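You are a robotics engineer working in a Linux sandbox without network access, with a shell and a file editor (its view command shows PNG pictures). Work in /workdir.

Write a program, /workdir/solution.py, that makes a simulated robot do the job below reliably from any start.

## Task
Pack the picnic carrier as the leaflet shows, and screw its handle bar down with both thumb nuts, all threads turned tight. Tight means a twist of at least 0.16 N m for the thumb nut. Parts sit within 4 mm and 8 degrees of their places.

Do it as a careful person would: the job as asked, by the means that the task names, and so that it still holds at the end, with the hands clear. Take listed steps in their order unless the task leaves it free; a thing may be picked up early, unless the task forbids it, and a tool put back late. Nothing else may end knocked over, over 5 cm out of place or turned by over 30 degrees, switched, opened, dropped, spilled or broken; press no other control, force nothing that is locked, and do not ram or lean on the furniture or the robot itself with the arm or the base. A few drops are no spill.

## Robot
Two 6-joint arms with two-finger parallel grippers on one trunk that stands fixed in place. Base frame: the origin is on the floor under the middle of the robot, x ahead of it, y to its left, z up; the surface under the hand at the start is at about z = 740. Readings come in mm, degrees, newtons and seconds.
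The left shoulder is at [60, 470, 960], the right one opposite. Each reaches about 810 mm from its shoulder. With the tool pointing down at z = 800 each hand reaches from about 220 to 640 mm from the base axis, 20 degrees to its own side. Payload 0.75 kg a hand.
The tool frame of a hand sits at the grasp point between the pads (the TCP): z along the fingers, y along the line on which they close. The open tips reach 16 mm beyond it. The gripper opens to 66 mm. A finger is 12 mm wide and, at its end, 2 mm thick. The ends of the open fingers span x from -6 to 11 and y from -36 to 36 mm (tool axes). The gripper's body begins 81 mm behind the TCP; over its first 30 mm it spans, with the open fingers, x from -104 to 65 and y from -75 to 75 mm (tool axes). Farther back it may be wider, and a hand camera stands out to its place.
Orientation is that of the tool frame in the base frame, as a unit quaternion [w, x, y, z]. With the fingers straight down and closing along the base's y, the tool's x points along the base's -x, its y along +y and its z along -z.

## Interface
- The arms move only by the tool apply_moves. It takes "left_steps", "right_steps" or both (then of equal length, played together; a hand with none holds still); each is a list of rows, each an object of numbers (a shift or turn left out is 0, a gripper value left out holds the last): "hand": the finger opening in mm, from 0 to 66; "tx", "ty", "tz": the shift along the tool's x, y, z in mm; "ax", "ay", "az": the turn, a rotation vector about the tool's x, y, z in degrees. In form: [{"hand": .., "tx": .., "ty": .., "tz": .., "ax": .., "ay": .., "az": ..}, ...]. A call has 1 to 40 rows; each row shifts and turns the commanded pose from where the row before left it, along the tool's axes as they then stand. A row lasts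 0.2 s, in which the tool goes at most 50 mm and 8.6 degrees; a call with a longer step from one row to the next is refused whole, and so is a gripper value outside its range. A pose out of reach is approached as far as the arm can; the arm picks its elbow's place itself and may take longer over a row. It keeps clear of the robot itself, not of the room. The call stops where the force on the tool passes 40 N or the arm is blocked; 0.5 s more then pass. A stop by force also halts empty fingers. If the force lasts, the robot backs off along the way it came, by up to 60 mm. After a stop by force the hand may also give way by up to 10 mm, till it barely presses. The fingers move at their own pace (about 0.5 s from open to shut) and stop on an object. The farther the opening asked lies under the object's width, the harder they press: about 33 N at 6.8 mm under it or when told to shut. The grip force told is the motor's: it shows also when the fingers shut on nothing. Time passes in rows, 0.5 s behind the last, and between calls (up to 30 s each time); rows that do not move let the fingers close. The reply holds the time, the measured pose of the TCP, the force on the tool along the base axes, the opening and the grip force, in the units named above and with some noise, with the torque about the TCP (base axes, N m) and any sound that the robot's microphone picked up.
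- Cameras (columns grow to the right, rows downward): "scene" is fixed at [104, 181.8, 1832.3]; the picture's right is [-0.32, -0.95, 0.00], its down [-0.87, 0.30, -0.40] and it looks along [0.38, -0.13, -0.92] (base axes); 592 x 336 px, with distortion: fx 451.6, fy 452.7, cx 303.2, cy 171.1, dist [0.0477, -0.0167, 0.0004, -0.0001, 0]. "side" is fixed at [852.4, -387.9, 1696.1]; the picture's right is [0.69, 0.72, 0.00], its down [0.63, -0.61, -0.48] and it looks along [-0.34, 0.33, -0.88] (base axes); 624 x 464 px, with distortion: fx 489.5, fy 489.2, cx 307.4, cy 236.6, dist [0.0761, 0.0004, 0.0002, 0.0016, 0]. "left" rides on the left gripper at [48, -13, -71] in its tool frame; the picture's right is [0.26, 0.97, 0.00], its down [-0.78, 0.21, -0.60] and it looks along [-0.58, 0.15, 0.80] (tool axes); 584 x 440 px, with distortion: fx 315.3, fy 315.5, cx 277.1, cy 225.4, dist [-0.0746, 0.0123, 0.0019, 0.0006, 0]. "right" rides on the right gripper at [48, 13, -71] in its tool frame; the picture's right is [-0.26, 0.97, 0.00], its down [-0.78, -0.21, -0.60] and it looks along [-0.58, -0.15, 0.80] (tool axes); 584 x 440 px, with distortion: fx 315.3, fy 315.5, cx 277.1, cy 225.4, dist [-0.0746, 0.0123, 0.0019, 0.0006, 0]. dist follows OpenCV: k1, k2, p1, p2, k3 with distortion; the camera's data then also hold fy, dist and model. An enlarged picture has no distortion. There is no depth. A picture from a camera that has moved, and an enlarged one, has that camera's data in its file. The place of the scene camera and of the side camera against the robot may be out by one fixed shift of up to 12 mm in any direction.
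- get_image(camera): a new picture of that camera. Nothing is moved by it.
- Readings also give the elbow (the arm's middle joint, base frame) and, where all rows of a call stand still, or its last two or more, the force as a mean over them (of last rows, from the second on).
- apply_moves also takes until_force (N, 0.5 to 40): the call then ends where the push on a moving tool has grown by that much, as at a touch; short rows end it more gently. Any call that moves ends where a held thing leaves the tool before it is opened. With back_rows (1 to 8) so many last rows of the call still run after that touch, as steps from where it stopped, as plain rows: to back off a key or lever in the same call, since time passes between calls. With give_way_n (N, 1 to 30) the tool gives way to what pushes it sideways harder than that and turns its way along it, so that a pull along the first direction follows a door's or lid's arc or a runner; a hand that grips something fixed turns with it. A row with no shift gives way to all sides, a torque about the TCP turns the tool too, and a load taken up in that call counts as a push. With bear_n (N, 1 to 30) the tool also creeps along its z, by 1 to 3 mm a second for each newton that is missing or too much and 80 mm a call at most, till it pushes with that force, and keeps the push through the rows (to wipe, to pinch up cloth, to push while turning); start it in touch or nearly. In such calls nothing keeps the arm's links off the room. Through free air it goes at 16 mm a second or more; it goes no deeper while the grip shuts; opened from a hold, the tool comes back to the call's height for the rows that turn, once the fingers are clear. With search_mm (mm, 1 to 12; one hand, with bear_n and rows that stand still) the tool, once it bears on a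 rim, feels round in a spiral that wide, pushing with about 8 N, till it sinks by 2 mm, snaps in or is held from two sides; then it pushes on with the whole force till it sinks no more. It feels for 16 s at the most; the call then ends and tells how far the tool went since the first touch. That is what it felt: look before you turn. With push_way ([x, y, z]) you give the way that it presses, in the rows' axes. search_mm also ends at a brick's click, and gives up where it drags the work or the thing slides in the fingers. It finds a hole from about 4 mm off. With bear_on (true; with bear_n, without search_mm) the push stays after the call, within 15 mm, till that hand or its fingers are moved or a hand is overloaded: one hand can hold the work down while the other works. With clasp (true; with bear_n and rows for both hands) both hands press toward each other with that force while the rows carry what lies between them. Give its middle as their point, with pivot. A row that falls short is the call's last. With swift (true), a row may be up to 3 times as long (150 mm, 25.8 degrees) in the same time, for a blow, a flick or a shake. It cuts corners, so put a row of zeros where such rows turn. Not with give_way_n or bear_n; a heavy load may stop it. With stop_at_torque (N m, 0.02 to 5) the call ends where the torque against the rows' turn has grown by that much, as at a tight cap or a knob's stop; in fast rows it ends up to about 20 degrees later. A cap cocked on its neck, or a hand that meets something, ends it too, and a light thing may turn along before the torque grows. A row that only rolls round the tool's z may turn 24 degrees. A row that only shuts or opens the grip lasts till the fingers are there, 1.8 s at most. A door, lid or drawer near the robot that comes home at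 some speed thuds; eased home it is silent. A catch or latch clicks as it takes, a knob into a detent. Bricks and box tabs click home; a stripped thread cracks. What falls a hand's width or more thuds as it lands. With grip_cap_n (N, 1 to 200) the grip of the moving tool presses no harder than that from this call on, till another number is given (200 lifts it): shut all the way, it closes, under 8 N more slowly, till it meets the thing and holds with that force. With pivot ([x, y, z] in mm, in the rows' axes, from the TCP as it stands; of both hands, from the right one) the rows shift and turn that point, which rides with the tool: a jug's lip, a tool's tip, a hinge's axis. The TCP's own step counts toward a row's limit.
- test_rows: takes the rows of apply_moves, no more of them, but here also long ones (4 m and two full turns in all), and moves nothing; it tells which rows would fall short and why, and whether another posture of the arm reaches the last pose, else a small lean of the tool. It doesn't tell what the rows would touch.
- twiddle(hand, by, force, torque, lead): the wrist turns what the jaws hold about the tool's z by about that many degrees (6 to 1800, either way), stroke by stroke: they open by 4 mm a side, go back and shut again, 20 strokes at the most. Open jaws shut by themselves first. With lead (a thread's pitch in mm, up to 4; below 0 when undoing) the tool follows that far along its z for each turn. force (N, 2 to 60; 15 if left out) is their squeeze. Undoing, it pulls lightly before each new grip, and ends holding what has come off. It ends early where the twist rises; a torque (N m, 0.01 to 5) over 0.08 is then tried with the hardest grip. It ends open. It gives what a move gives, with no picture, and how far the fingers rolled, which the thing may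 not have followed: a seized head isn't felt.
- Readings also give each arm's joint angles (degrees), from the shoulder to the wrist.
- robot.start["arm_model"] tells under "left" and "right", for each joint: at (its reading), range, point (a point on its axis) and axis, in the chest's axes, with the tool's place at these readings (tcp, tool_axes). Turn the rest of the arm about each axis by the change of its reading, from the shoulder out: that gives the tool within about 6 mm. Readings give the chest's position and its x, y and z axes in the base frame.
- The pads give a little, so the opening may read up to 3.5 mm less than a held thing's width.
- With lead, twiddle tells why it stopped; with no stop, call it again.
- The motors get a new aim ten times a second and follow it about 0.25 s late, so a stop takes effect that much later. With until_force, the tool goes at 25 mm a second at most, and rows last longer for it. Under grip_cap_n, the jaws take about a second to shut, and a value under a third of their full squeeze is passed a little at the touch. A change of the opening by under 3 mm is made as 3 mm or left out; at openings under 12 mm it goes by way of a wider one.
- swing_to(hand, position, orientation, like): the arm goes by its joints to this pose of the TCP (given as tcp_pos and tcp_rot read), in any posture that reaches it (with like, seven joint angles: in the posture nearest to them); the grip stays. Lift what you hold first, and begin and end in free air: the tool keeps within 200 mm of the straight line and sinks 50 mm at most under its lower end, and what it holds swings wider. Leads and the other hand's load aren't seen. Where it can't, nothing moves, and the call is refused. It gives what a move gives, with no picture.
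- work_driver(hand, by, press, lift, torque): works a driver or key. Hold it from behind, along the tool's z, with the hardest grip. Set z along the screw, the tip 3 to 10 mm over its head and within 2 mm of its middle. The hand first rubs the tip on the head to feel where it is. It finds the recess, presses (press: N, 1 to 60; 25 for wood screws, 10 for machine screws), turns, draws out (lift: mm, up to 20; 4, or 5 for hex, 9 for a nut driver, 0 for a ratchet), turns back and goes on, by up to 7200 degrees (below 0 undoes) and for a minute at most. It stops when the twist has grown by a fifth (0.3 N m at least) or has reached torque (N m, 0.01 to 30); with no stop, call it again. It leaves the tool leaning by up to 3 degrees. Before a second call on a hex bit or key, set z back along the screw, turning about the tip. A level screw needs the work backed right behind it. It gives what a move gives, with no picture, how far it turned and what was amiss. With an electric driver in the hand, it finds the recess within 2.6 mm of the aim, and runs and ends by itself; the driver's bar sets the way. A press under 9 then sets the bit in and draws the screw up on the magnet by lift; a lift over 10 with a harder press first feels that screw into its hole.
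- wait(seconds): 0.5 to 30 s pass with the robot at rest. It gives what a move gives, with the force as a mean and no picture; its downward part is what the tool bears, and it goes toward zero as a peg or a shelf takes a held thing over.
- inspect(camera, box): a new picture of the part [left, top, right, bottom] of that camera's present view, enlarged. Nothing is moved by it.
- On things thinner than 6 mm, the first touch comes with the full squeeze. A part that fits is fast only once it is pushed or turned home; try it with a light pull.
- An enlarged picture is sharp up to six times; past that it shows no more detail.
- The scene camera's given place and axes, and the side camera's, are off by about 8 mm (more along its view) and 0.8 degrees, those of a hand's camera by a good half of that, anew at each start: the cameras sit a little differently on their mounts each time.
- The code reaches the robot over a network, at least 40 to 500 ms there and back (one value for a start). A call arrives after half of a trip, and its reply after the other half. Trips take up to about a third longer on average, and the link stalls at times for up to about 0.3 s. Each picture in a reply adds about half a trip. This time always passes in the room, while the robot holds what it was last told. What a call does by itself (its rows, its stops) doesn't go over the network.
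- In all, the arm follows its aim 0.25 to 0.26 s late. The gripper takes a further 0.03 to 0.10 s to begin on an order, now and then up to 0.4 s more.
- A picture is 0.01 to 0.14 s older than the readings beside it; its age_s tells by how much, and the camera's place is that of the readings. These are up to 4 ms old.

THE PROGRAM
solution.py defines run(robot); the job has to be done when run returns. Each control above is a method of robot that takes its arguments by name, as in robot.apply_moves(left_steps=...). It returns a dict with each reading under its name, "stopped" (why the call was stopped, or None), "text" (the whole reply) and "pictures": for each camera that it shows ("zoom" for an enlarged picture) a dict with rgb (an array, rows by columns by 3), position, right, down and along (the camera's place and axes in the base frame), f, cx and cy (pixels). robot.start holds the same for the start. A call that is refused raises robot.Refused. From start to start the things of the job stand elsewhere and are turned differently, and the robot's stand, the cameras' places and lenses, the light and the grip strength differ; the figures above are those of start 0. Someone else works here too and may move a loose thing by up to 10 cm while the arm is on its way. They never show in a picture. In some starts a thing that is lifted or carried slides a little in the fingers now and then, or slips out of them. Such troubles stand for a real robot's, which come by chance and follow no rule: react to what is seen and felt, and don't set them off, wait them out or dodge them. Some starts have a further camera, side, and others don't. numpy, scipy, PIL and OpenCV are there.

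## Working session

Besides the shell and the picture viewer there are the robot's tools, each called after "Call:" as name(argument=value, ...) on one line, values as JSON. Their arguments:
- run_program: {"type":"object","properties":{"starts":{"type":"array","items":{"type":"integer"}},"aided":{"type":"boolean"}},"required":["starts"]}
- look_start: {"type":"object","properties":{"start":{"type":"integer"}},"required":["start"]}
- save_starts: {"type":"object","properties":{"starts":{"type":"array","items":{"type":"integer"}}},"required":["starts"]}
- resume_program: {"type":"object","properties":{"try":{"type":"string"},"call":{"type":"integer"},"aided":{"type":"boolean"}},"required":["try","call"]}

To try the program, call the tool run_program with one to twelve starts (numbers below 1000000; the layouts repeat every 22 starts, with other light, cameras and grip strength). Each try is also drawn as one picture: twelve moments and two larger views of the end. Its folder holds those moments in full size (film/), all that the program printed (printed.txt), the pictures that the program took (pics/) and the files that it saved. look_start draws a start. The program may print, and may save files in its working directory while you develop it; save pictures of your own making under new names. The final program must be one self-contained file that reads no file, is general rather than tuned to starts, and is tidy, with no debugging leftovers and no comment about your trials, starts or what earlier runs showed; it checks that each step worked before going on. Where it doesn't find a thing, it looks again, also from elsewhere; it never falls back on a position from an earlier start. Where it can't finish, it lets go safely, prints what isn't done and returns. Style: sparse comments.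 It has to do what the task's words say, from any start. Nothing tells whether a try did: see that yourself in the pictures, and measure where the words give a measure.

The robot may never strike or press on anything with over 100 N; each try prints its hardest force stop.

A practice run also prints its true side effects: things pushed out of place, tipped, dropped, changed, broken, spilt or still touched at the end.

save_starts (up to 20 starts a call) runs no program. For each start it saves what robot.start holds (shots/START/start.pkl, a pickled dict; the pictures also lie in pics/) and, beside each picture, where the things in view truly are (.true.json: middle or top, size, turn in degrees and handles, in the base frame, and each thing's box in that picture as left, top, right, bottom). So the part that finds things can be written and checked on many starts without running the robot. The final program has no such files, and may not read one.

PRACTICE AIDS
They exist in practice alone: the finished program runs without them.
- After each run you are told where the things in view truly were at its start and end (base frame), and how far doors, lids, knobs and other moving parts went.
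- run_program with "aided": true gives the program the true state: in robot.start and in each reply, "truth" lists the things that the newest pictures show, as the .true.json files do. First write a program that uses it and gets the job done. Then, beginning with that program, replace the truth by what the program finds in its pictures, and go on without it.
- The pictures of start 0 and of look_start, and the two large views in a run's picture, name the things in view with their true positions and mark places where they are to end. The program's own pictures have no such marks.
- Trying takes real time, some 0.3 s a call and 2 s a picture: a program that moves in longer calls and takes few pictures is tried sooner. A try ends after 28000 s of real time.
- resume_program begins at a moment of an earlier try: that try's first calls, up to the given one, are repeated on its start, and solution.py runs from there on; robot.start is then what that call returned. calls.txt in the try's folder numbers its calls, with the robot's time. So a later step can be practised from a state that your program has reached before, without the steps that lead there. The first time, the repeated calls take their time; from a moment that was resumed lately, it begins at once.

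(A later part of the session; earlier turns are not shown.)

```bash
cd /workdir; cat src/f_plan.py
```

```text
HAND = [box(-31, 25, -75, 75, -104, -65), box(25, 67, -25, 25, -92, -66), box(-105, -25, -27, 27, -140, -84),
        box(-30, 30, -30, 30, -230, -104)]
FOREARM = box(-35, 35, -35, 35, 0, 330)


def bodies_of(arm):
    F, T = (arm.base @ link for link in arm.links(arm.q + arm.zero))
    return [(finger_shape(arm.gap), T, 1.0), (Shape(HAND), T, 2.0), (Shape([FOREARM]), F, 5.0)]


class Thing:
    """T is its pose on the table, held its pose in the hand, seat its pose in the carrier."""

    def __init__(self, name, T=None):
        self.name, self.kind, self.T = name, name.split()[-1], T
        self.shape, self.held, self.grip, self.seat, self.crown_of = SHAPES[self.kind], None, None, None, None
        self.hull, self.lost, self.not_at = Block(self.shape.corners), T is None, []
        self.marks = {colour: np.array(P, float) for colour, P in MARKS[name].items()}
        self.radius, self.height = norm(self.shape.corners[:, :2], axis=1).max(), self.shape.corners[:, 2].max()
        rim = self.shape.corners[ConvexHull(self.shape.corners[:, :2]).vertices] * [1, 1, 0]
        self.footprint = np.vstack([np.linspace(a, b, int(norm(b - a) / 20) + 1, False) for a, b in zip(rim, np.roll(rim, 1, 0))])

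    def holds(self, p, margin=8.0):
        return (self.hull.planes @ np.r_[put(inv(self.T), p), 1]).max() < margin

    @property
    def crown(self):
        """Points all over what shows from above."""
        if self.crown_of is None or np.abs(self.crown_of - self.T).max() > 0.01:
            corners, back = put(self.T, self.shape.corners), inv(self.T)
            low, high = corners.min(0), corners.max(0)
            step = 6 if (high - low).max() < 300 else 15
            sky = np.mgrid[low[0]:high[0]:step, low[1]:high[1]:step, high[2] + 1:high[2] + 2].reshape(3, -1).T
            drop = self.shape.hit(put(back, sky), np.tile(-back[:3, 2], (len(sky), 1)), 0)
            edges = put(self.T, self.shape.edges(put(back, self.T[:3, 3] + 1e4 * Z), step / 2)[0])
            points = np.vstack([edges, sky[drop < 1e4] - drop[drop < 1e4, None] * Z])
            points = points[np.argsort(-points[:, 2])]
            self.crown_points = points[np.unique(np.round(points[:, :2] / 3), axis=0, return_index=True)[1]]
            self.crown_of = self.T.copy()
        return self.crown_points


def rise_over(blocks, T, points, margin):
    """How far the blocks at T have to rise to pass over the points."""
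    rise, back = 0.0, inv(T)
    for block in blocks:
        corners = put(T, block.corners)
        low, high = corners.min(0) - margin, corners.max(0) + margin
        near = points[(points > low).all(1) & (points[:, 0] < high[0]) & (points[:, 1] < high[1])]
        if len(near):
            enter, leave = block.span(put(back, near), -back[None, :3, 2], margin)
            rise = max(rise, leave[enter < leave].max(initial=0))
    return rise


def rise_of_hand(T, gap, points, margin):
    return max(rise_over(finger_shape(round(gap)).solids, T, points, margin), rise_over(HAND, T, points, margin + 3))


def rise_of(arm, q, gap, points, margin, load=None):
    F, T = (arm.base @ link for link in arm.links(q + arm.zero))
    rise = max(rise_of_hand(T, gap, points, margin), rise_over([FOREARM], F, points, margin + 10))
    return rise if load is None else max(rise, rise_over([load.hull], T @ load.held, points, margin))


def tightness(T, gap, points):
    """The cost of the hand coming straight down to T among the points."""
    if min(put(T, block.corners)[:, 2].min() for block in HAND) < TABLE + 8:
        return np.inf
    for margin, cost in ((1.5, np.inf), (3, 7), (4.5, 3), (7, 1.2), (10, 0.4)):
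        if rise_of_hand(T, gap, points, margin):
            return cost
    return 0.0


def strain(arm, T):
    """How awkward the postures for the tool poses T are."""
    q = arm.joints(T)
    over = np.stack([(45 - q[..., 2]) / 12, np.abs(q[..., 3]) / 45, (np.abs(q[..., 5]) - 110) / 35, (q[..., 4] - 110) / 10,
                     (30 - q[..., 4]) / 10, (q[..., 2] - 140) / 10])
    return np.where(arm.reaches(q), np.square(np.maximum(over, 0)).sum(0), np.inf)


class Grip:
    """A way to hold a thing: G is the tool's pose in the thing's axes; the fingers close along the bearing."""

    def __init__(self, point, bearing, tilt, width, room=20, cost=0.0, pad=(3, 0, 10), cant=0.0):
        R = spin(2, bearing - 90.0) @ spin(0, cant) @ spin(1, 180.0 + tilt)
        self.G, self.pad, self.tilt, self.width = pose(point - R @ pad, R), np.array(pad, float), np.hypot(tilt, cant), width
        self.opening, self.cost = min(width + room, 66), cost + (self.tilt / 20) ** 2


@functools.lru_cache(None)
def grips_on(kind):
    """Rows of grips that differ only by the thing's symmetry."""
    tilts = (0, 10, -10, 20, -20, 30, -30, 42, -42, 54, -54)

    def around(step, point, width, tilts=tilts, start=0, span=360, **options):
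        return [[Grip(spin(2, float(a)) @ point, a + start, tilt, width, **options) for a in range(0, span, step)] for tilt in tilts]

    if kind == 'frame':
        rows = [[Grip((5.5, 0, 18 + abs(tilt) / 16), a, tilt, 5.3)] for a in (0, 180) for tilt in tilts]
        rows += [[Grip((x, 0, 152), a, tilt, 10.8, cost=6)] for x in (POST, -POST) for a in (0, 180) for tilt in tilts]
    elif kind == 'tier':
        rows = around(90, (52.55, 0, 30), 4.8) + around(90, (52.55, 0, 30), 4.8, start=180)
    elif kind == 'divider':
        rows = around(90, (0, 22, 22), 3.9, room=16) + around(90, (0, 22, 22), 3.9, start=180, room=16)
    elif kind == 'lid':
        rows = [row for start in (0, 30, 60) for row in around(90, (0, 0, 20), 23, start=start)]
    elif kind == 'bar':
        rows = around(180, (0, 0, 41), 10.8, start=90)
        rows += [row for cant in (15, -15, 30, -30) for row in around(180, (0, 0, 42.5), 10.8, tilts[:5], 90, cost=3, cant=cant)]
    elif kind == 'shaker':
        rows = around(15, (0, 0, 64), 28) + around(15, (0, 0, 76), 8.6, (-10, -14, -18), room=12, cost=1, pad=(3, 0, 12.5))
    elif kind == 'nut':
        rows = around(15, (0, 0, 9.5), 27, (0,), pad=(0.5, 0, 10)) + around(15, (0, 0, 10.5), 27, tilts[1:])
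    else:
        rows = around(15, (0, 0, 103), 25) if kind == 'flask' else around(15, (0, 0, 14), 41)
    return np.array(rows)


def of_grips(kind, name):
    return np.array([[getattr(grip, name) for grip in row] for row in grips_on(kind)])


def strains(arms, kind, poses):
    """The costs of all grips on a thing at the poses, by pose, arm, row and grip."""
    G = of_grips(kind, 'G')
    return np.vstack([np.stack([strain(arm, some[:, None, None] @ G) for arm in arms], 1)
                      for some in np.array_split(poses, len(poses) // 200 + 1)])


def fitting_costs(kind):
    """Things are fitted best with the hand upright, and a nut only so."""
    tilt = of_grips(kind, 'tilt')
    return np.where(tilt > (0 if kind == 'nut' else 30), np.inf, (tilt / 14) ** 2)


class Reach:
    """The costs of the grips on a thing at some poses. Obstacles are looked at only when a grip is about to be chosen."""

    def __init__(self, arms, kind, poses, points, fitting=False):
        self.arms, self.kind, self.points, self.fitting = arms, kind, points, fitting
        self.poses = np.reshape(poses, (-1, 4, 4))
        self.costs = strains(arms, kind, self.poses) + (fitting_costs(kind) if fitting else 0)
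        self.cost, self.grips = self.costs.min(3), {}

    def resolve(self, n, a, row):
        """Find the best grip of a row. True if that was done before."""
        if (n, a, row) in self.grips:
            return True
        arm, costs, best = self.arms[a], self.costs[n, a, row], (np.inf, None)
        for k in np.argsort(costs):
            grip = grips_on(self.kind)[row, k]
            if costs[k] >= best[0]:
                break
            T = self.poses[n] @ grip.G
            cost = costs[k] + tightness(T, grip.width + RELEASE if self.fitting else grip.opening, self.points)
            if cost < best[0] and not rise_over([FOREARM], arm.base @ arm.links(arm.joints(T))[0], self.points, 15):
                best = cost, grip
        self.cost[n, a, row], self.grips[n, a, row] = best
        return False

    def taking_costs(self):
        """By arm and row, at the first pose."""
        for a, row in np.ndindex(self.cost.shape[1:]):
            self.resolve(0, a, row)
        return self.cost[0] + of_grips(self.kind, 'cost')[:, 0]


Transfer = collections.namedtuple('Transfer', 'cost stops arm take leave T')


def relay(source, target, between=None, stop_cost=0.0, stops=(0,)):
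    """The first of the cheapest transfers from source to target that put the thing down so often at the poses between."""
    taking = of_grips(source.kind, 'cost')[:, 0]
    while True:
        onward, from_stop = [target.cost.min(0)], []
        for _ in range(max(stops)):
            from_stop.append(between.cost + taking + onward[-1] + stop_cost[:, None, None])
            onward.append((between.cost + from_stop[-1].min((1, 2), keepdims=True)).min(0))
        totals = np.array([source.cost[0] + taking + onward[count] for count in stops])
        k, a, row = np.unravel_index(totals.argmin(), totals.shape)
        if totals.min() == np.inf:
            return Transfer(np.inf, *[None] * 5)
        chain = [(source, 0, a, row)]
        for costs in from_stop[:stops[k]][::-1]:
            n = (between.cost[:, a, row] + costs.min((1, 2))).argmin()
            chain.append((between, n, a, row))
            a, row = np.unravel_index(costs[n].argmin(), costs[n].shape)
            chain.append((between, n, a, row))
        chain.append((target, target.cost[:, a, row].argmin(), a, row))
        if all([reach.resolve(*at) for reach, *at in chain]):
            (_, *start), (reach, *end) = chain[:2]
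            return Transfer(totals.min(), stops[k], source.arms[start[1]], source.grips[tuple(start)], reach.grips[tuple(end)],
                            reach.poses[end[0]])


def free_spots(thing, points, keep_off):
    """Poses on the table where the thing could stand, and the cost of putting it down there."""
    spots = np.array([level(p, yaw) for p in grid((NEAR_EDGE + 15, -480), (640, 520), 30)
                      for yaw in range(0, thing.shape.period or 1, 30)])
    rims = spots[:, None, :2, 3] + thing.footprint[:, :2] @ np.swapaxes(spots[:, :2, :2], 1, 2)
    room, away = (cKDTree(P[:, :2]).query(rims)[0].min(1) for P in (points, keep_off))
    good = (room > 18) & (away > elbow_room(thing) + 12) & (rims[..., 0].min(1) > NEAR_EDGE)
    return spots[good], REGRIP + 3 * np.maximum(1 - room[good] / 60, 0)


def elbow_room(thing):
    """How far from the carrier a loose thing has to stand."""
    return 50 if thing.height > 60 else 15


def slide_path(A, B, count):
    yaw = wrap(yaw_of(B) - yaw_of(A))
    return np.array([level(A[:3, 3] + s * (B - A)[:3, 3], yaw_of(A) + s * yaw) for s in np.linspace(0, 1, count)])


def in_the_way(paths, thing):
    """Whether the frame, moved along the paths, would touch the thing or end too near it."""
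    P = (put(thing.T, thing.footprint)[:, :2] - paths[..., None, :2, 3]) @ paths[..., :2, :2]
    gaps = norm(np.maximum(np.abs(P) - [127, 68], 0), axis=-1).min(-1)
    return (gaps.min(-1) < np.clip(gaps[..., 0] - 1, 1, 12)) | (gaps[..., -1] < elbow_room(thing))


@functools.lru_cache(None)
def carrier_before(name):
    """Points over the carrier, in the frame's axes, as it is when this part's turn comes."""
    done = itertools.takewhile(lambda step: step[0] != name, STEPS)
    return np.vstack([Thing('frame', pose()).crown] + [Thing(part, pose(seat)).crown for part, seats in done for seat in seats])


def choose_station(arms, frame, things):
    """Where the frame stands best for the whole job, counting the work of getting it there."""
    places = [level(p, yaw) for p in grid((335, -120), (490, 170), 20) for yaw in range(0, 360, 15)]
    places = np.array([frame.T] + [T for T in places if put(T, frame.footprint)[:, 0].min() > NEAR_EDGE])
    paths = np.array([slide_path(frame.T, T, 13) for T in places])
    moves = offset(places, frame.T)
    total = norm(moves[:, :2], axis=1) / 80 + np.abs(moves[:, 5]) / 50 + 4 * (np.arange(len(places)) > 0)
    for name, seats in STEPS:
        parts, costs = [thing for thing in things if thing.name == name], {}
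        kind, carrier = parts[0].kind, carrier_before(name) + Z * TABLE
        takes = [Reach(arms, kind, part.T, np.vstack([t.crown for t in things if t is not part])).taking_costs() for part in parts]
        regrips = REGRIP * (1 + (1 - np.eye(2)) * (1.6 if kind == 'nut' else 0.6))
        for seat in seats:
            T, extra = pose(seat + Z * FITS[kind].early), fitting_costs(kind)
            for at in zip(*np.nonzero(extra < np.inf)):
                grip = grips_on(kind)[at]
                extra[at] += tightness(shifted(T, Z * TABLE) @ grip.G, grip.width + RELEASE, carrier)
            leave = (strains(arms, kind, places @ T) + extra).min(3)
            for part, take in zip(parts, takes):
                twice = (take.min(1).clip(0, 30)[:, None] + regrips + leave.min(2)[:, None]).min((1, 2))
                costs[part, seat] = np.where(in_the_way(paths, part), twice + 1, np.minimum((take + leave).min((1, 2)), twice))
        total += np.min([sum(costs[pair] for pair in zip(order, seats)) for order in itertools.permutations(parts)], 0)
    choose_station.total = total #D
    if total.min() == np.inf:
        raise Trouble('there is no place where the hands could reach all of the carrier')
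    return places[total.argmin()]


def within_reach(arm, T):
    """Joint positions for the tool poses, leaning the hand outwards where it would fall short."""
    q, axis = arm.joints(T), unit(np.cross(T[:, :3, 3] - arm.shoulder, Z))
    for lean in np.arange(1, 50, 1.0):
        short = (q[:, 2] < arm.LOW[2]) | (q[:, 4] > arm.HIGH[4])
        if not short.any():
            break
        leaning = T[short]
        leaning[:, :3, :3] = turn(lean * axis[short]) @ leaning[:, :3, :3]
        q[short] = arm.joints(leaning)
    return q


def route(arm, goal, points, gap, margin=18.0):
    """Joint positions that lead up, over all the points and down to the joint position goal."""
    start, ends = arm.q, [arm.T, arm.tool(goal)]
    count = int(np.abs(goal - start).max() / 4 + norm((ends[1] - ends[0])[:2, 3]) / 20) + 2
    across = arm.tool(np.linspace(start, goal, count))
    across[:, 2, 3] = np.linspace(ends[0][2, 3], ends[1][2, 3], count)
    slope = 25 * np.abs(np.subtract.outer(np.arange(count), np.arange(count))).clip(1) - 25
    for _ in range(4):
        rises = np.array([rise_of(arm, q, gap, points, margin, arm.load) for q in within_reach(arm, across)])
        if rises.max() < 2:
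            break
        across[:, 2, 3] = (across[:, 2, 3] + rises - slope).max(1)
    legs = [np.linspace(a, b, int(abs(a[2, 3] - b[2, 3]) / 10) + 2) for a, b in ((ends[0], across[0]), (across[-1], ends[1]))]
    return within_reach(arm, np.concatenate([legs[0], across, legs[1]]))


def timed(arm, path, speed):
    """The path cut into rows, with gentle ends."""
    T = arm.tool(path)
    length = np.maximum(norm(np.diff(T[:, :3, 3], axis=0), axis=1), (np.abs(np.diff(path, axis=0)) * [6, 6, 6, 6, 6, 4]).max(1))
    along = np.r_[0, np.cumsum(length + 1e-6)]
    pace = np.ones(max(int(np.ceil(along[-1] / (0.2 * speed))), 1))
    pace = np.convolve(pace, [1, 2, 1])
    stops = np.cumsum(pace) / pace.sum() * along[-1]
    return np.array([np.interp(stops, along, joint) for joint in path.T]).T
```

```bash
cd /workdir; cat src/g_cell.py
```

```text
def standing(T):
    return level((T[0, 3], T[1, 3], TABLE), yaw_of(T))


class Cell:
    """The arms, the things, and how they are found and moved about."""

    def __init__(self, robot):
        self.robot = robot
        self.arms = [Arm(robot, side) for side in ('left', 'right')]
        for arm in self.arms:
            arm.both = self.arms
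        self.frame, self.leaflet = Thing('frame'), Thing('leaflet')
        self.parts = [Thing(name) for name, seats in STEPS for _ in seats]
        self.calibration = Calibration(self.arms)
        self.cameras = {name: View(picture) for name, picture in robot.start['pictures'].items() if name in ('scene', 'side')}

    def things(self, *but):
        return [thing for thing in [self.frame, self.leaflet] + self.parts if thing.T is not None and thing not in but]

    def points(self, *but):
        return np.vstack([thing.crown for thing in self.things(*but)] + [np.zeros(3)])

    def packed(self):
        return [part for part in self.parts if part.seat is not None]

    def carrier(self):
        return Group([(self.frame.shape, np.eye(4))] + [(part.shape, part.seat) for part in self.packed()])

    def set_frame(self, T):
        self.frame.T = T
        for part in self.packed():
            part.T = T @ part.seat

    def travel(self, arm, T, gap=None, speed=200.0, margin=18.0):
        for other in self.arms:
            if other is not arm and not other.parked:
                self.park(other)
        self.go(arm, within_reach(arm, T[None])[0], gap, speed, margin)

    def go(self, arm, q, gap=None, speed=200.0, margin=18.0):
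        path = route(arm, q, self.points(arm.load), max(gap or 0, arm.gap), margin)
        self.expect(arm, arm.follow(timed(arm, path, speed), gap))
        if np.abs(arm.q - q).max() > 6:
            raise Again(f'the {arm.side} arm did not get where it was sent')

    def expect(self, arm, done=True):
        """Check that a move went through and that the load is still in the hand."""
        load = arm.load
        if load:
            load.T = arm.T @ load.held
            if arm.gap < 0.45 * load.grip.width:
                arm.load, load.lost, load.T = None, True, standing(load.T)
                raise Again(f'the {load.name} slipped from the hand')
        if not done:
            raise Again(f'the {arm.side} arm was stopped')

    def park(self, arm):
        """Rest the hand by the robot, where it hides least from the scene camera."""
        side, desk = np.sign(arm.shoulder[1]), grid((250, -600), (700, 600), 25)
        rests = [pose((170, side * 250, 1130), spin(2, roll - side * 63.0) @ spin(1, 180.0)) for roll in (0, 50, -50, 100, -100)]
        rest = max(rests, key=lambda T: self.cameras['scene'].unhidden(desk, [(Shape(HAND), T, 10.0)]).sum())
        self.go(arm, arm.joints(rest), None if arm.load else 66, 300.0, 30.0)
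        arm.parked = True

    def park_both(self):
        for arm in self.arms:
            if not arm.parked:
                self.park(arm)

    def furnish(self, view, *but):
        """The view with the known things in it."""
        view = copy.copy(view)
        view.bodies = view.bodies + [(thing.shape, thing.T, 1.0) for thing in self.things(*but) if not thing.lost
                                     and view.inside(view.pixels(put(thing.T, thing.hull.corners)), -60).any()]
        return view

    def fixed_view(self, camera, box=None):
        view = photograph(self.robot, camera, box)
        view.T, view.bodies = self.cameras[camera].T, [body for arm in self.arms for body in bodies_of(arm)]
        return view

    def register(self, camera, views, doubt):
        """Correct a fixed camera's pose so that it sees the carrier where the hands do."""
        sights = [(self.furnish(view, self.frame, *self.packed()), self.carrier()) for view in views]
        start = locate(*sights[0], self.frame.T, 35, doubt, (-1.5, 0, 1.5)).T if doubt[0] > 10 else self.frame.T
        fit = Fit(sights, start, doubt, self.frame.T, WIDE)
        trace('register', camera, fit.score, offset(fit.T, self.frame.T), show='reg', view=sights[0][0], items=[(sights[0][1], fit.T)]) #D
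        if fit.score > 0.3:
            self.cameras[camera].T = self.frame.T @ inv(fit.T) @ self.cameras[camera].T
            for view in views:
                view.T = self.cameras[camera].T
        return fit.score > 0.3

    def overview(self, camera):
        """The table in nine enlarged pictures."""
        self.park_both()
        wide = self.fixed_view(camera)
        box = wide.box_round(np.vstack([grid(*DESK, 20), grid(*DESK, 20) + 120 * Z]))
        size = (box[2:] - box[:2]) * 0.36
        corners = [box[:2] + (box[2:] - box[:2] - size) * [i, j] for i in (0, 0.5, 1) for j in (0, 0.5, 1)]
        view = mosaic(wide, [self.fixed_view(camera, np.r_[corner, corner + size]) for corner in corners])
        if self.calibration.sights and not self.frame.lost:
            self.register(camera, [view], np.array([20, 20, 10, 0.6, 0.6, 0.7]))
        return view

    def outlooks(self, near):
        """Ever more views of the table: the fixed cameras', then the hands'."""
        for camera in sorted(self.cameras):
            yield self.overview(camera)
        for target in sorted(grid((350, -450), (650, 500), 180), key=lambda p: norm(p - near)):
            arm = self.arms[int(target[1] < 0)]
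            postures = vantages(arm, target)
            if len(postures):
                self.travel(arm, arm.tool(postures[strain(arm, arm.tool(postures)).argmin()]), 66)
                yield arm.look()

    def may_stand(self, thing, T):
        return not any(other.holds(T[:3, 3] + 8 * Z) for other in self.things(thing) if not other.lost)

    def search(self, wanted):
        """Find the lost ones of these things."""
        missing = sorted((thing for thing in wanted if thing.lost), key=lambda thing: (-thing.radius, thing.kind))
        missing.sort(key=lambda thing: thing.kind == 'shaker')
        near = next((thing.T[:3, 3] for thing in missing if thing.T is not None), np.array([450, 0, TABLE]))
        for view in self.outlooks(near) if missing else ():
            finder = Finder(view)
            for thing in missing:
                finder.view = self.furnish(view, thing)
                area, yaws = (((640, -400), (950, 400)), range(-12, 13, 3)) if thing is self.leaflet else (DESK, None)
                fit = finder.find(thing, *area, np.array([15, 15, 6, 0.5, 0.5, 6]), yaws,
                                  lambda T: self.may_stand(thing, T) and all(norm(T[:3, 3] - p) > 12 for p in thing.not_at))
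                trace('search', thing.name, fit and fit.merit, fit and fit.T[:3, 3]) #D
                if fit:
                    eye = view.T[:3, 3]
                    ray = fit.T[:3, 3] - eye
                    thing.T, thing.lost = level(eye + ray * (TABLE - eye[2]) / ray[2], yaw_of(fit.T)), False
            trace('searched', show='search', view=view, items=[(t.shape, t.T) for t in self.things()]) #D
            self.set_frame(self.frame.T)
            missing = [thing for thing in missing if thing.lost]
            if not missing:
                return
        if missing:
            raise Trouble(f'the {missing[0].name} is nowhere to be seen')

    def calibrate(self, count):
        """Look at the frame from several sides with each hand."""
        key, doubt = len(self.calibration.places), np.array([20, 20, 20, 5, 5, 5])
        for arm in self.arms:
            views = []
            for k, q in enumerate(telling_views(arm, self.frame.T, count)):
                self.travel(arm, arm.tool(q), (66, 30, 50)[k % 3], 300.0)
                views.append(arm.look())
            if key == 0:
                self.calibration.set_mount(arm, find_mount(arm, views))
            earlier = list(self.calibration.sights)
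            for _ in range(2):
                self.calibration.sights = list(earlier)
                for view in views:
                    F = self.calibration.places.get(key, self.frame.T)
                    fit = Finder(self.furnish(arm.hang(view), self.frame)).find(
                        self.frame, F[:2, 3] - 90, F[:2, 3] + 90, doubt, yaw_of(F) + np.arange(-9, 10, 3))
                    trace('calib', arm.side, fit and fit.score, fit and offset(fit.T, F), quiet=True) #D
                    if fit and fit.score > 0.4:
                        self.calibration.add(arm, view, fit, key)
                        self.calibration.solve()
            trace('calibrated', arm.side, len(self.calibration.sights) - len(earlier), arm.zero, offset(arm.eye, arm.told_eye)[:3], 'res', np.sqrt(np.mean([offset(arm.tool(q) @ arm.eye @ M, self.calibration.places[k]) ** 2 for b, q, M, w, k in self.calibration.sights if b is arm], 0))) #D
            if len(self.calibration.sights) - len(earlier) < count / 2:
                self.frame.lost = True
                raise Again(f'the {arm.side} hand does not see the frame')
        self.set_frame(self.calibration.places[key])

    def spot(self, view, thing):
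        """Find a loose thing in a hand's view, at or near where it was."""
        finder, p = Finder(self.furnish(view, thing)), thing.T[:3, 3]
        raised = p[2] > TABLE + 3
        fit = locate(finder.view, thing.shape, thing.T, 10, np.array([4, 4, 4, 3, 3, 4]) if raised else ON_TABLE)
        fits = [finder.rate(thing, fit)]
        if fit.merit < 0.45:
            fits.append(finder.find(thing, p - 125, p + 125, ON_TABLE, None, lambda T: self.may_stand(thing, T)))
        fit = max(filter(None, fits), key=lambda fit: fit.merit)
        trace('spot', thing.name, fit.merit, fit.score, offset(fit.T, thing.T), show='spot', view=finder.view, items=[(thing.shape, fit.T)]) #D
        if fit.merit < 0.17:
            thing.lost = True
            thing.not_at.append(p)
            raise Again(f'the {thing.name} is not where it was')
        period = thing.shape.period or 1e-6
        yaw = yaw_of(thing.T) + wrap(yaw_of(fit.T) - yaw_of(thing.T), period)
        thing.T = level((*fit.T[:2, 3], fit.T[2, 3] if fit.T[2, 3] > TABLE + 3 else TABLE), yaw)

    def see_carrier(self, arm, view):
        """Correct the carrier's pose by a hand's view."""
        sight = self.furnish(view, self.frame, *self.packed()), self.carrier()
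        doubt = np.array([3, 3, 1.5, 0.3, 0.3, 1.2])
        fit = Fit([sight], self.frame.T, doubt, standing(self.frame.T), WIDE[2:])
        if fit.score < 0.45:
            fit = max(fit, locate(*sight, standing(self.frame.T), 20, doubt * [4, 4, 1, 1, 1, 3], (-4, -2, 0, 2, 4)),
                      key=lambda other: other.score + 0.08 * (other is fit))
        trace('  carrier', fit.score, fit.count, offset(fit.T, self.frame.T), show='carrier', view=sight[0], items=[(sight[1], fit.T)]) #D
        if fit.score < 0.2 and fit.count > 40:
            self.frame.lost = True
            raise Again('the carrier is not where it was')
        self.set_frame(fit.T)

    def see_load(self, arm):
        """Measure how the load sits in the fingers, where it may have slid. Returns the view."""
        self.expect(arm)
        view, load = arm.look(), arm.load
        T, R, pad = view.tool @ load.held, view.tool[:3, :3], put(view.tool, load.grip.pad)
        L = block_diag(R, R)
        L[:3, 3:] = np.radians(np.cross(R.T, T[:3, 3] - pad)).T
        sight = self.furnish(view, load), load.shape
        fit = Fit([sight], T, L @ np.diag(np.square([0.8, 0.5, 0.7, 1, 1.2, 1])) @ L.T, None, WIDE)
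        if fit.score < 0.62:
            swung = [pose(pad, turn(R[:, 1] * a)) @ pose(-pad) @ T for a in range(-24, 25, 4)]
            starts = sorted((s for S in swung for s in slide(*sight, S, 14, R.T[[0, 2]])), key=lambda s: -s[0])
            for _, start in starts[:3]:
                other = Fit([sight], start, L @ np.diag(np.square([4, 0.7, 4, 1.5, 4, 1.5])) @ L.T, None, WIDE[2:])
                if other.score > max(1.2 * fit.score, 0.36) and other.count > 0.6 * fit.count:
                    fit = other
        trace('  held', fit.score, fit.count, offset(inv(view.tool) @ fit.T @ load.grip.G @ pose(load.grip.pad), pose(load.grip.pad)), 'gap', arm.gap, show='held', view=sight[0], items=[(load.shape, fit.T)]) #D
        load.T, load.held = fit.T, inv(view.tool) @ fit.T
        return view

    def take(self, arm, thing, grip):
        was = thing.T
        above = was @ grip.G @ pose((15, 0, -85))
        self.travel(arm, shifted(above, Z * rise_of_hand(above, 66, self.points(), 10)), 66)
        self.spot(arm.look(), thing)
        change = offset(thing.T, was)
        if norm(change[:2]) > 8 or abs(change[5]) > 5:
            raise Again(f'the {thing.name} stands elsewhere')
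        tool = thing.T @ grip.G
        self.travel(arm, shifted(tool, 25 * Z), grip.opening, 120.0, 3.0)
        arm.settle(shifted(tool, 25 * Z), 1.5, grip.pad, 2)
        self.expect(arm, arm.move(tool, 50, learn=False))
        if arm.T[2, 3] > tool[2, 3] + 4.5:
            raise Again(f'the fingers met something at the {thing.name}')
        arm.settle(tool, 1.0, grip.pad, 3)
        miss = offset(inv(arm.T) @ tool, np.eye(4))
        arm.fingers(0, grip_cap_n=15 if thing.kind in ('cup', 'nut') else 200)
        arm.fingers(0)
        trace('took', thing.name, arm.side, 'tilt', grip.tilt, 'gap', arm.gap, miss, 'q', arm.q.round()) #D
        if not -4 < arm.gap - grip.width < 2.5 or arm.gap < 1.5:
            raise Again(f'the {thing.name} is not in the fingers')
        arm.load, thing.grip, thing.not_at = thing, grip, []
        thing.held = nudged(np.eye(4), miss * [1, 0, 1, 0, 1, 0]) @ inv(grip.G)

    def let_go(self, arm):
        """Open the fingers a little, draw the hand out upwards and open it wide."""
        load, arm.load = arm.load, None
        if load:
            load.T = arm.T @ load.held
        arm.fingers(min(arm.gap + RELEASE + 1, 66))
        start = arm.T
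        rise = max(rise_of_hand(start, 66, self.points(), 8), 60)
        path = within_reach(arm, np.array([shifted(start, Z * up) for up in np.linspace(0, rise, 12)]))
        arm.follow(timed(arm, path, 80.0))
        arm.fingers(66)

    def put_down(self, arm, T, grip):
        """Stand the load on the table at T, coming with this grip."""
        load = arm.load
        T = level(T[:3, 3], yaw_of(T @ grip.G @ inv(load.grip.G)))
        self.travel(arm, shifted(T, 25 * Z) @ inv(load.held))
        self.see_load(arm)
        for up, speed in ((6, 40), (-3, 15)):
            self.expect(arm, arm.move(shifted(T, up * Z) @ inv(load.held), speed, learn=up > 0))
        trace('  down', offset(arm.T @ load.held, T)) #D
        arm.move(arm.T, 15, learn=False)
        self.let_go(arm)
        load.T = standing(load.T)
        self.spot(arm.look(), load)

    def shift(self, thing, transfer):
        self.take(transfer.arm, thing, transfer.take)
        self.put_down(transfer.arm, transfer.T, transfer.leave)

    def unload(self, arm):
        """Stand the load on the nearest free spot that the grip allows."""
        load = arm.load
        points = self.points(load)
        spots, cost = free_spots(load, points, self.frame.crown)
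        tools = spots[:, None] @ pose(R=np.eye(3)) @ np.array([level((0, 0, 0), a) for a in range(0, 360, 30)]) @ inv(load.held)
        cost = (cost + norm(spots[:, :2, 3] - load.T[:2, 3], axis=1) / 100)[:, None] + strain(arm, tools)
        cost[:, [bool(a % load.shape.period) if load.shape.period else False for a in range(0, 360, 30)]] = np.inf
        for k in np.argsort(cost, None)[:300]:
            tool = tools[np.unravel_index(k, cost.shape)]
            if cost.flat[k] < np.inf and tightness(tool, load.grip.width + RELEASE, points) < 1:
                return self.put_down(arm, tool @ load.held, load.grip)
        raise Trouble(f'there is no room to put the {load.name} down')

    def recover(self):
        """Get the hands empty and clear, and find what is lost."""
        for arm in self.arms:
            if arm.parked:
                continue
            if arm.load and arm.load is not self.frame:
                arm.move(shifted(arm.T, 25 * Z), 40, learn=False)
                arm.sync()
                self.unload(arm)
            elif arm.load or rise_of_hand(arm.T, 66, self.points(), 5):
                self.let_go(arm)
                arm.sync()
            else:
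                arm.sync()
        self.search([self.frame])
        self.search([self.leaflet] + self.parts if self.calibration.sights else [])

    def persist(self, action, *arguments):
        """Do the action, starting it over after each mishap."""
        for attempt in range(8):
            try:
                if attempt:
                    self.recover()
                return action(*arguments)
            except Again as mishap:
                reason = str(mishap)
                trace('AGAIN', reason) #D
        raise Trouble(reason)
```

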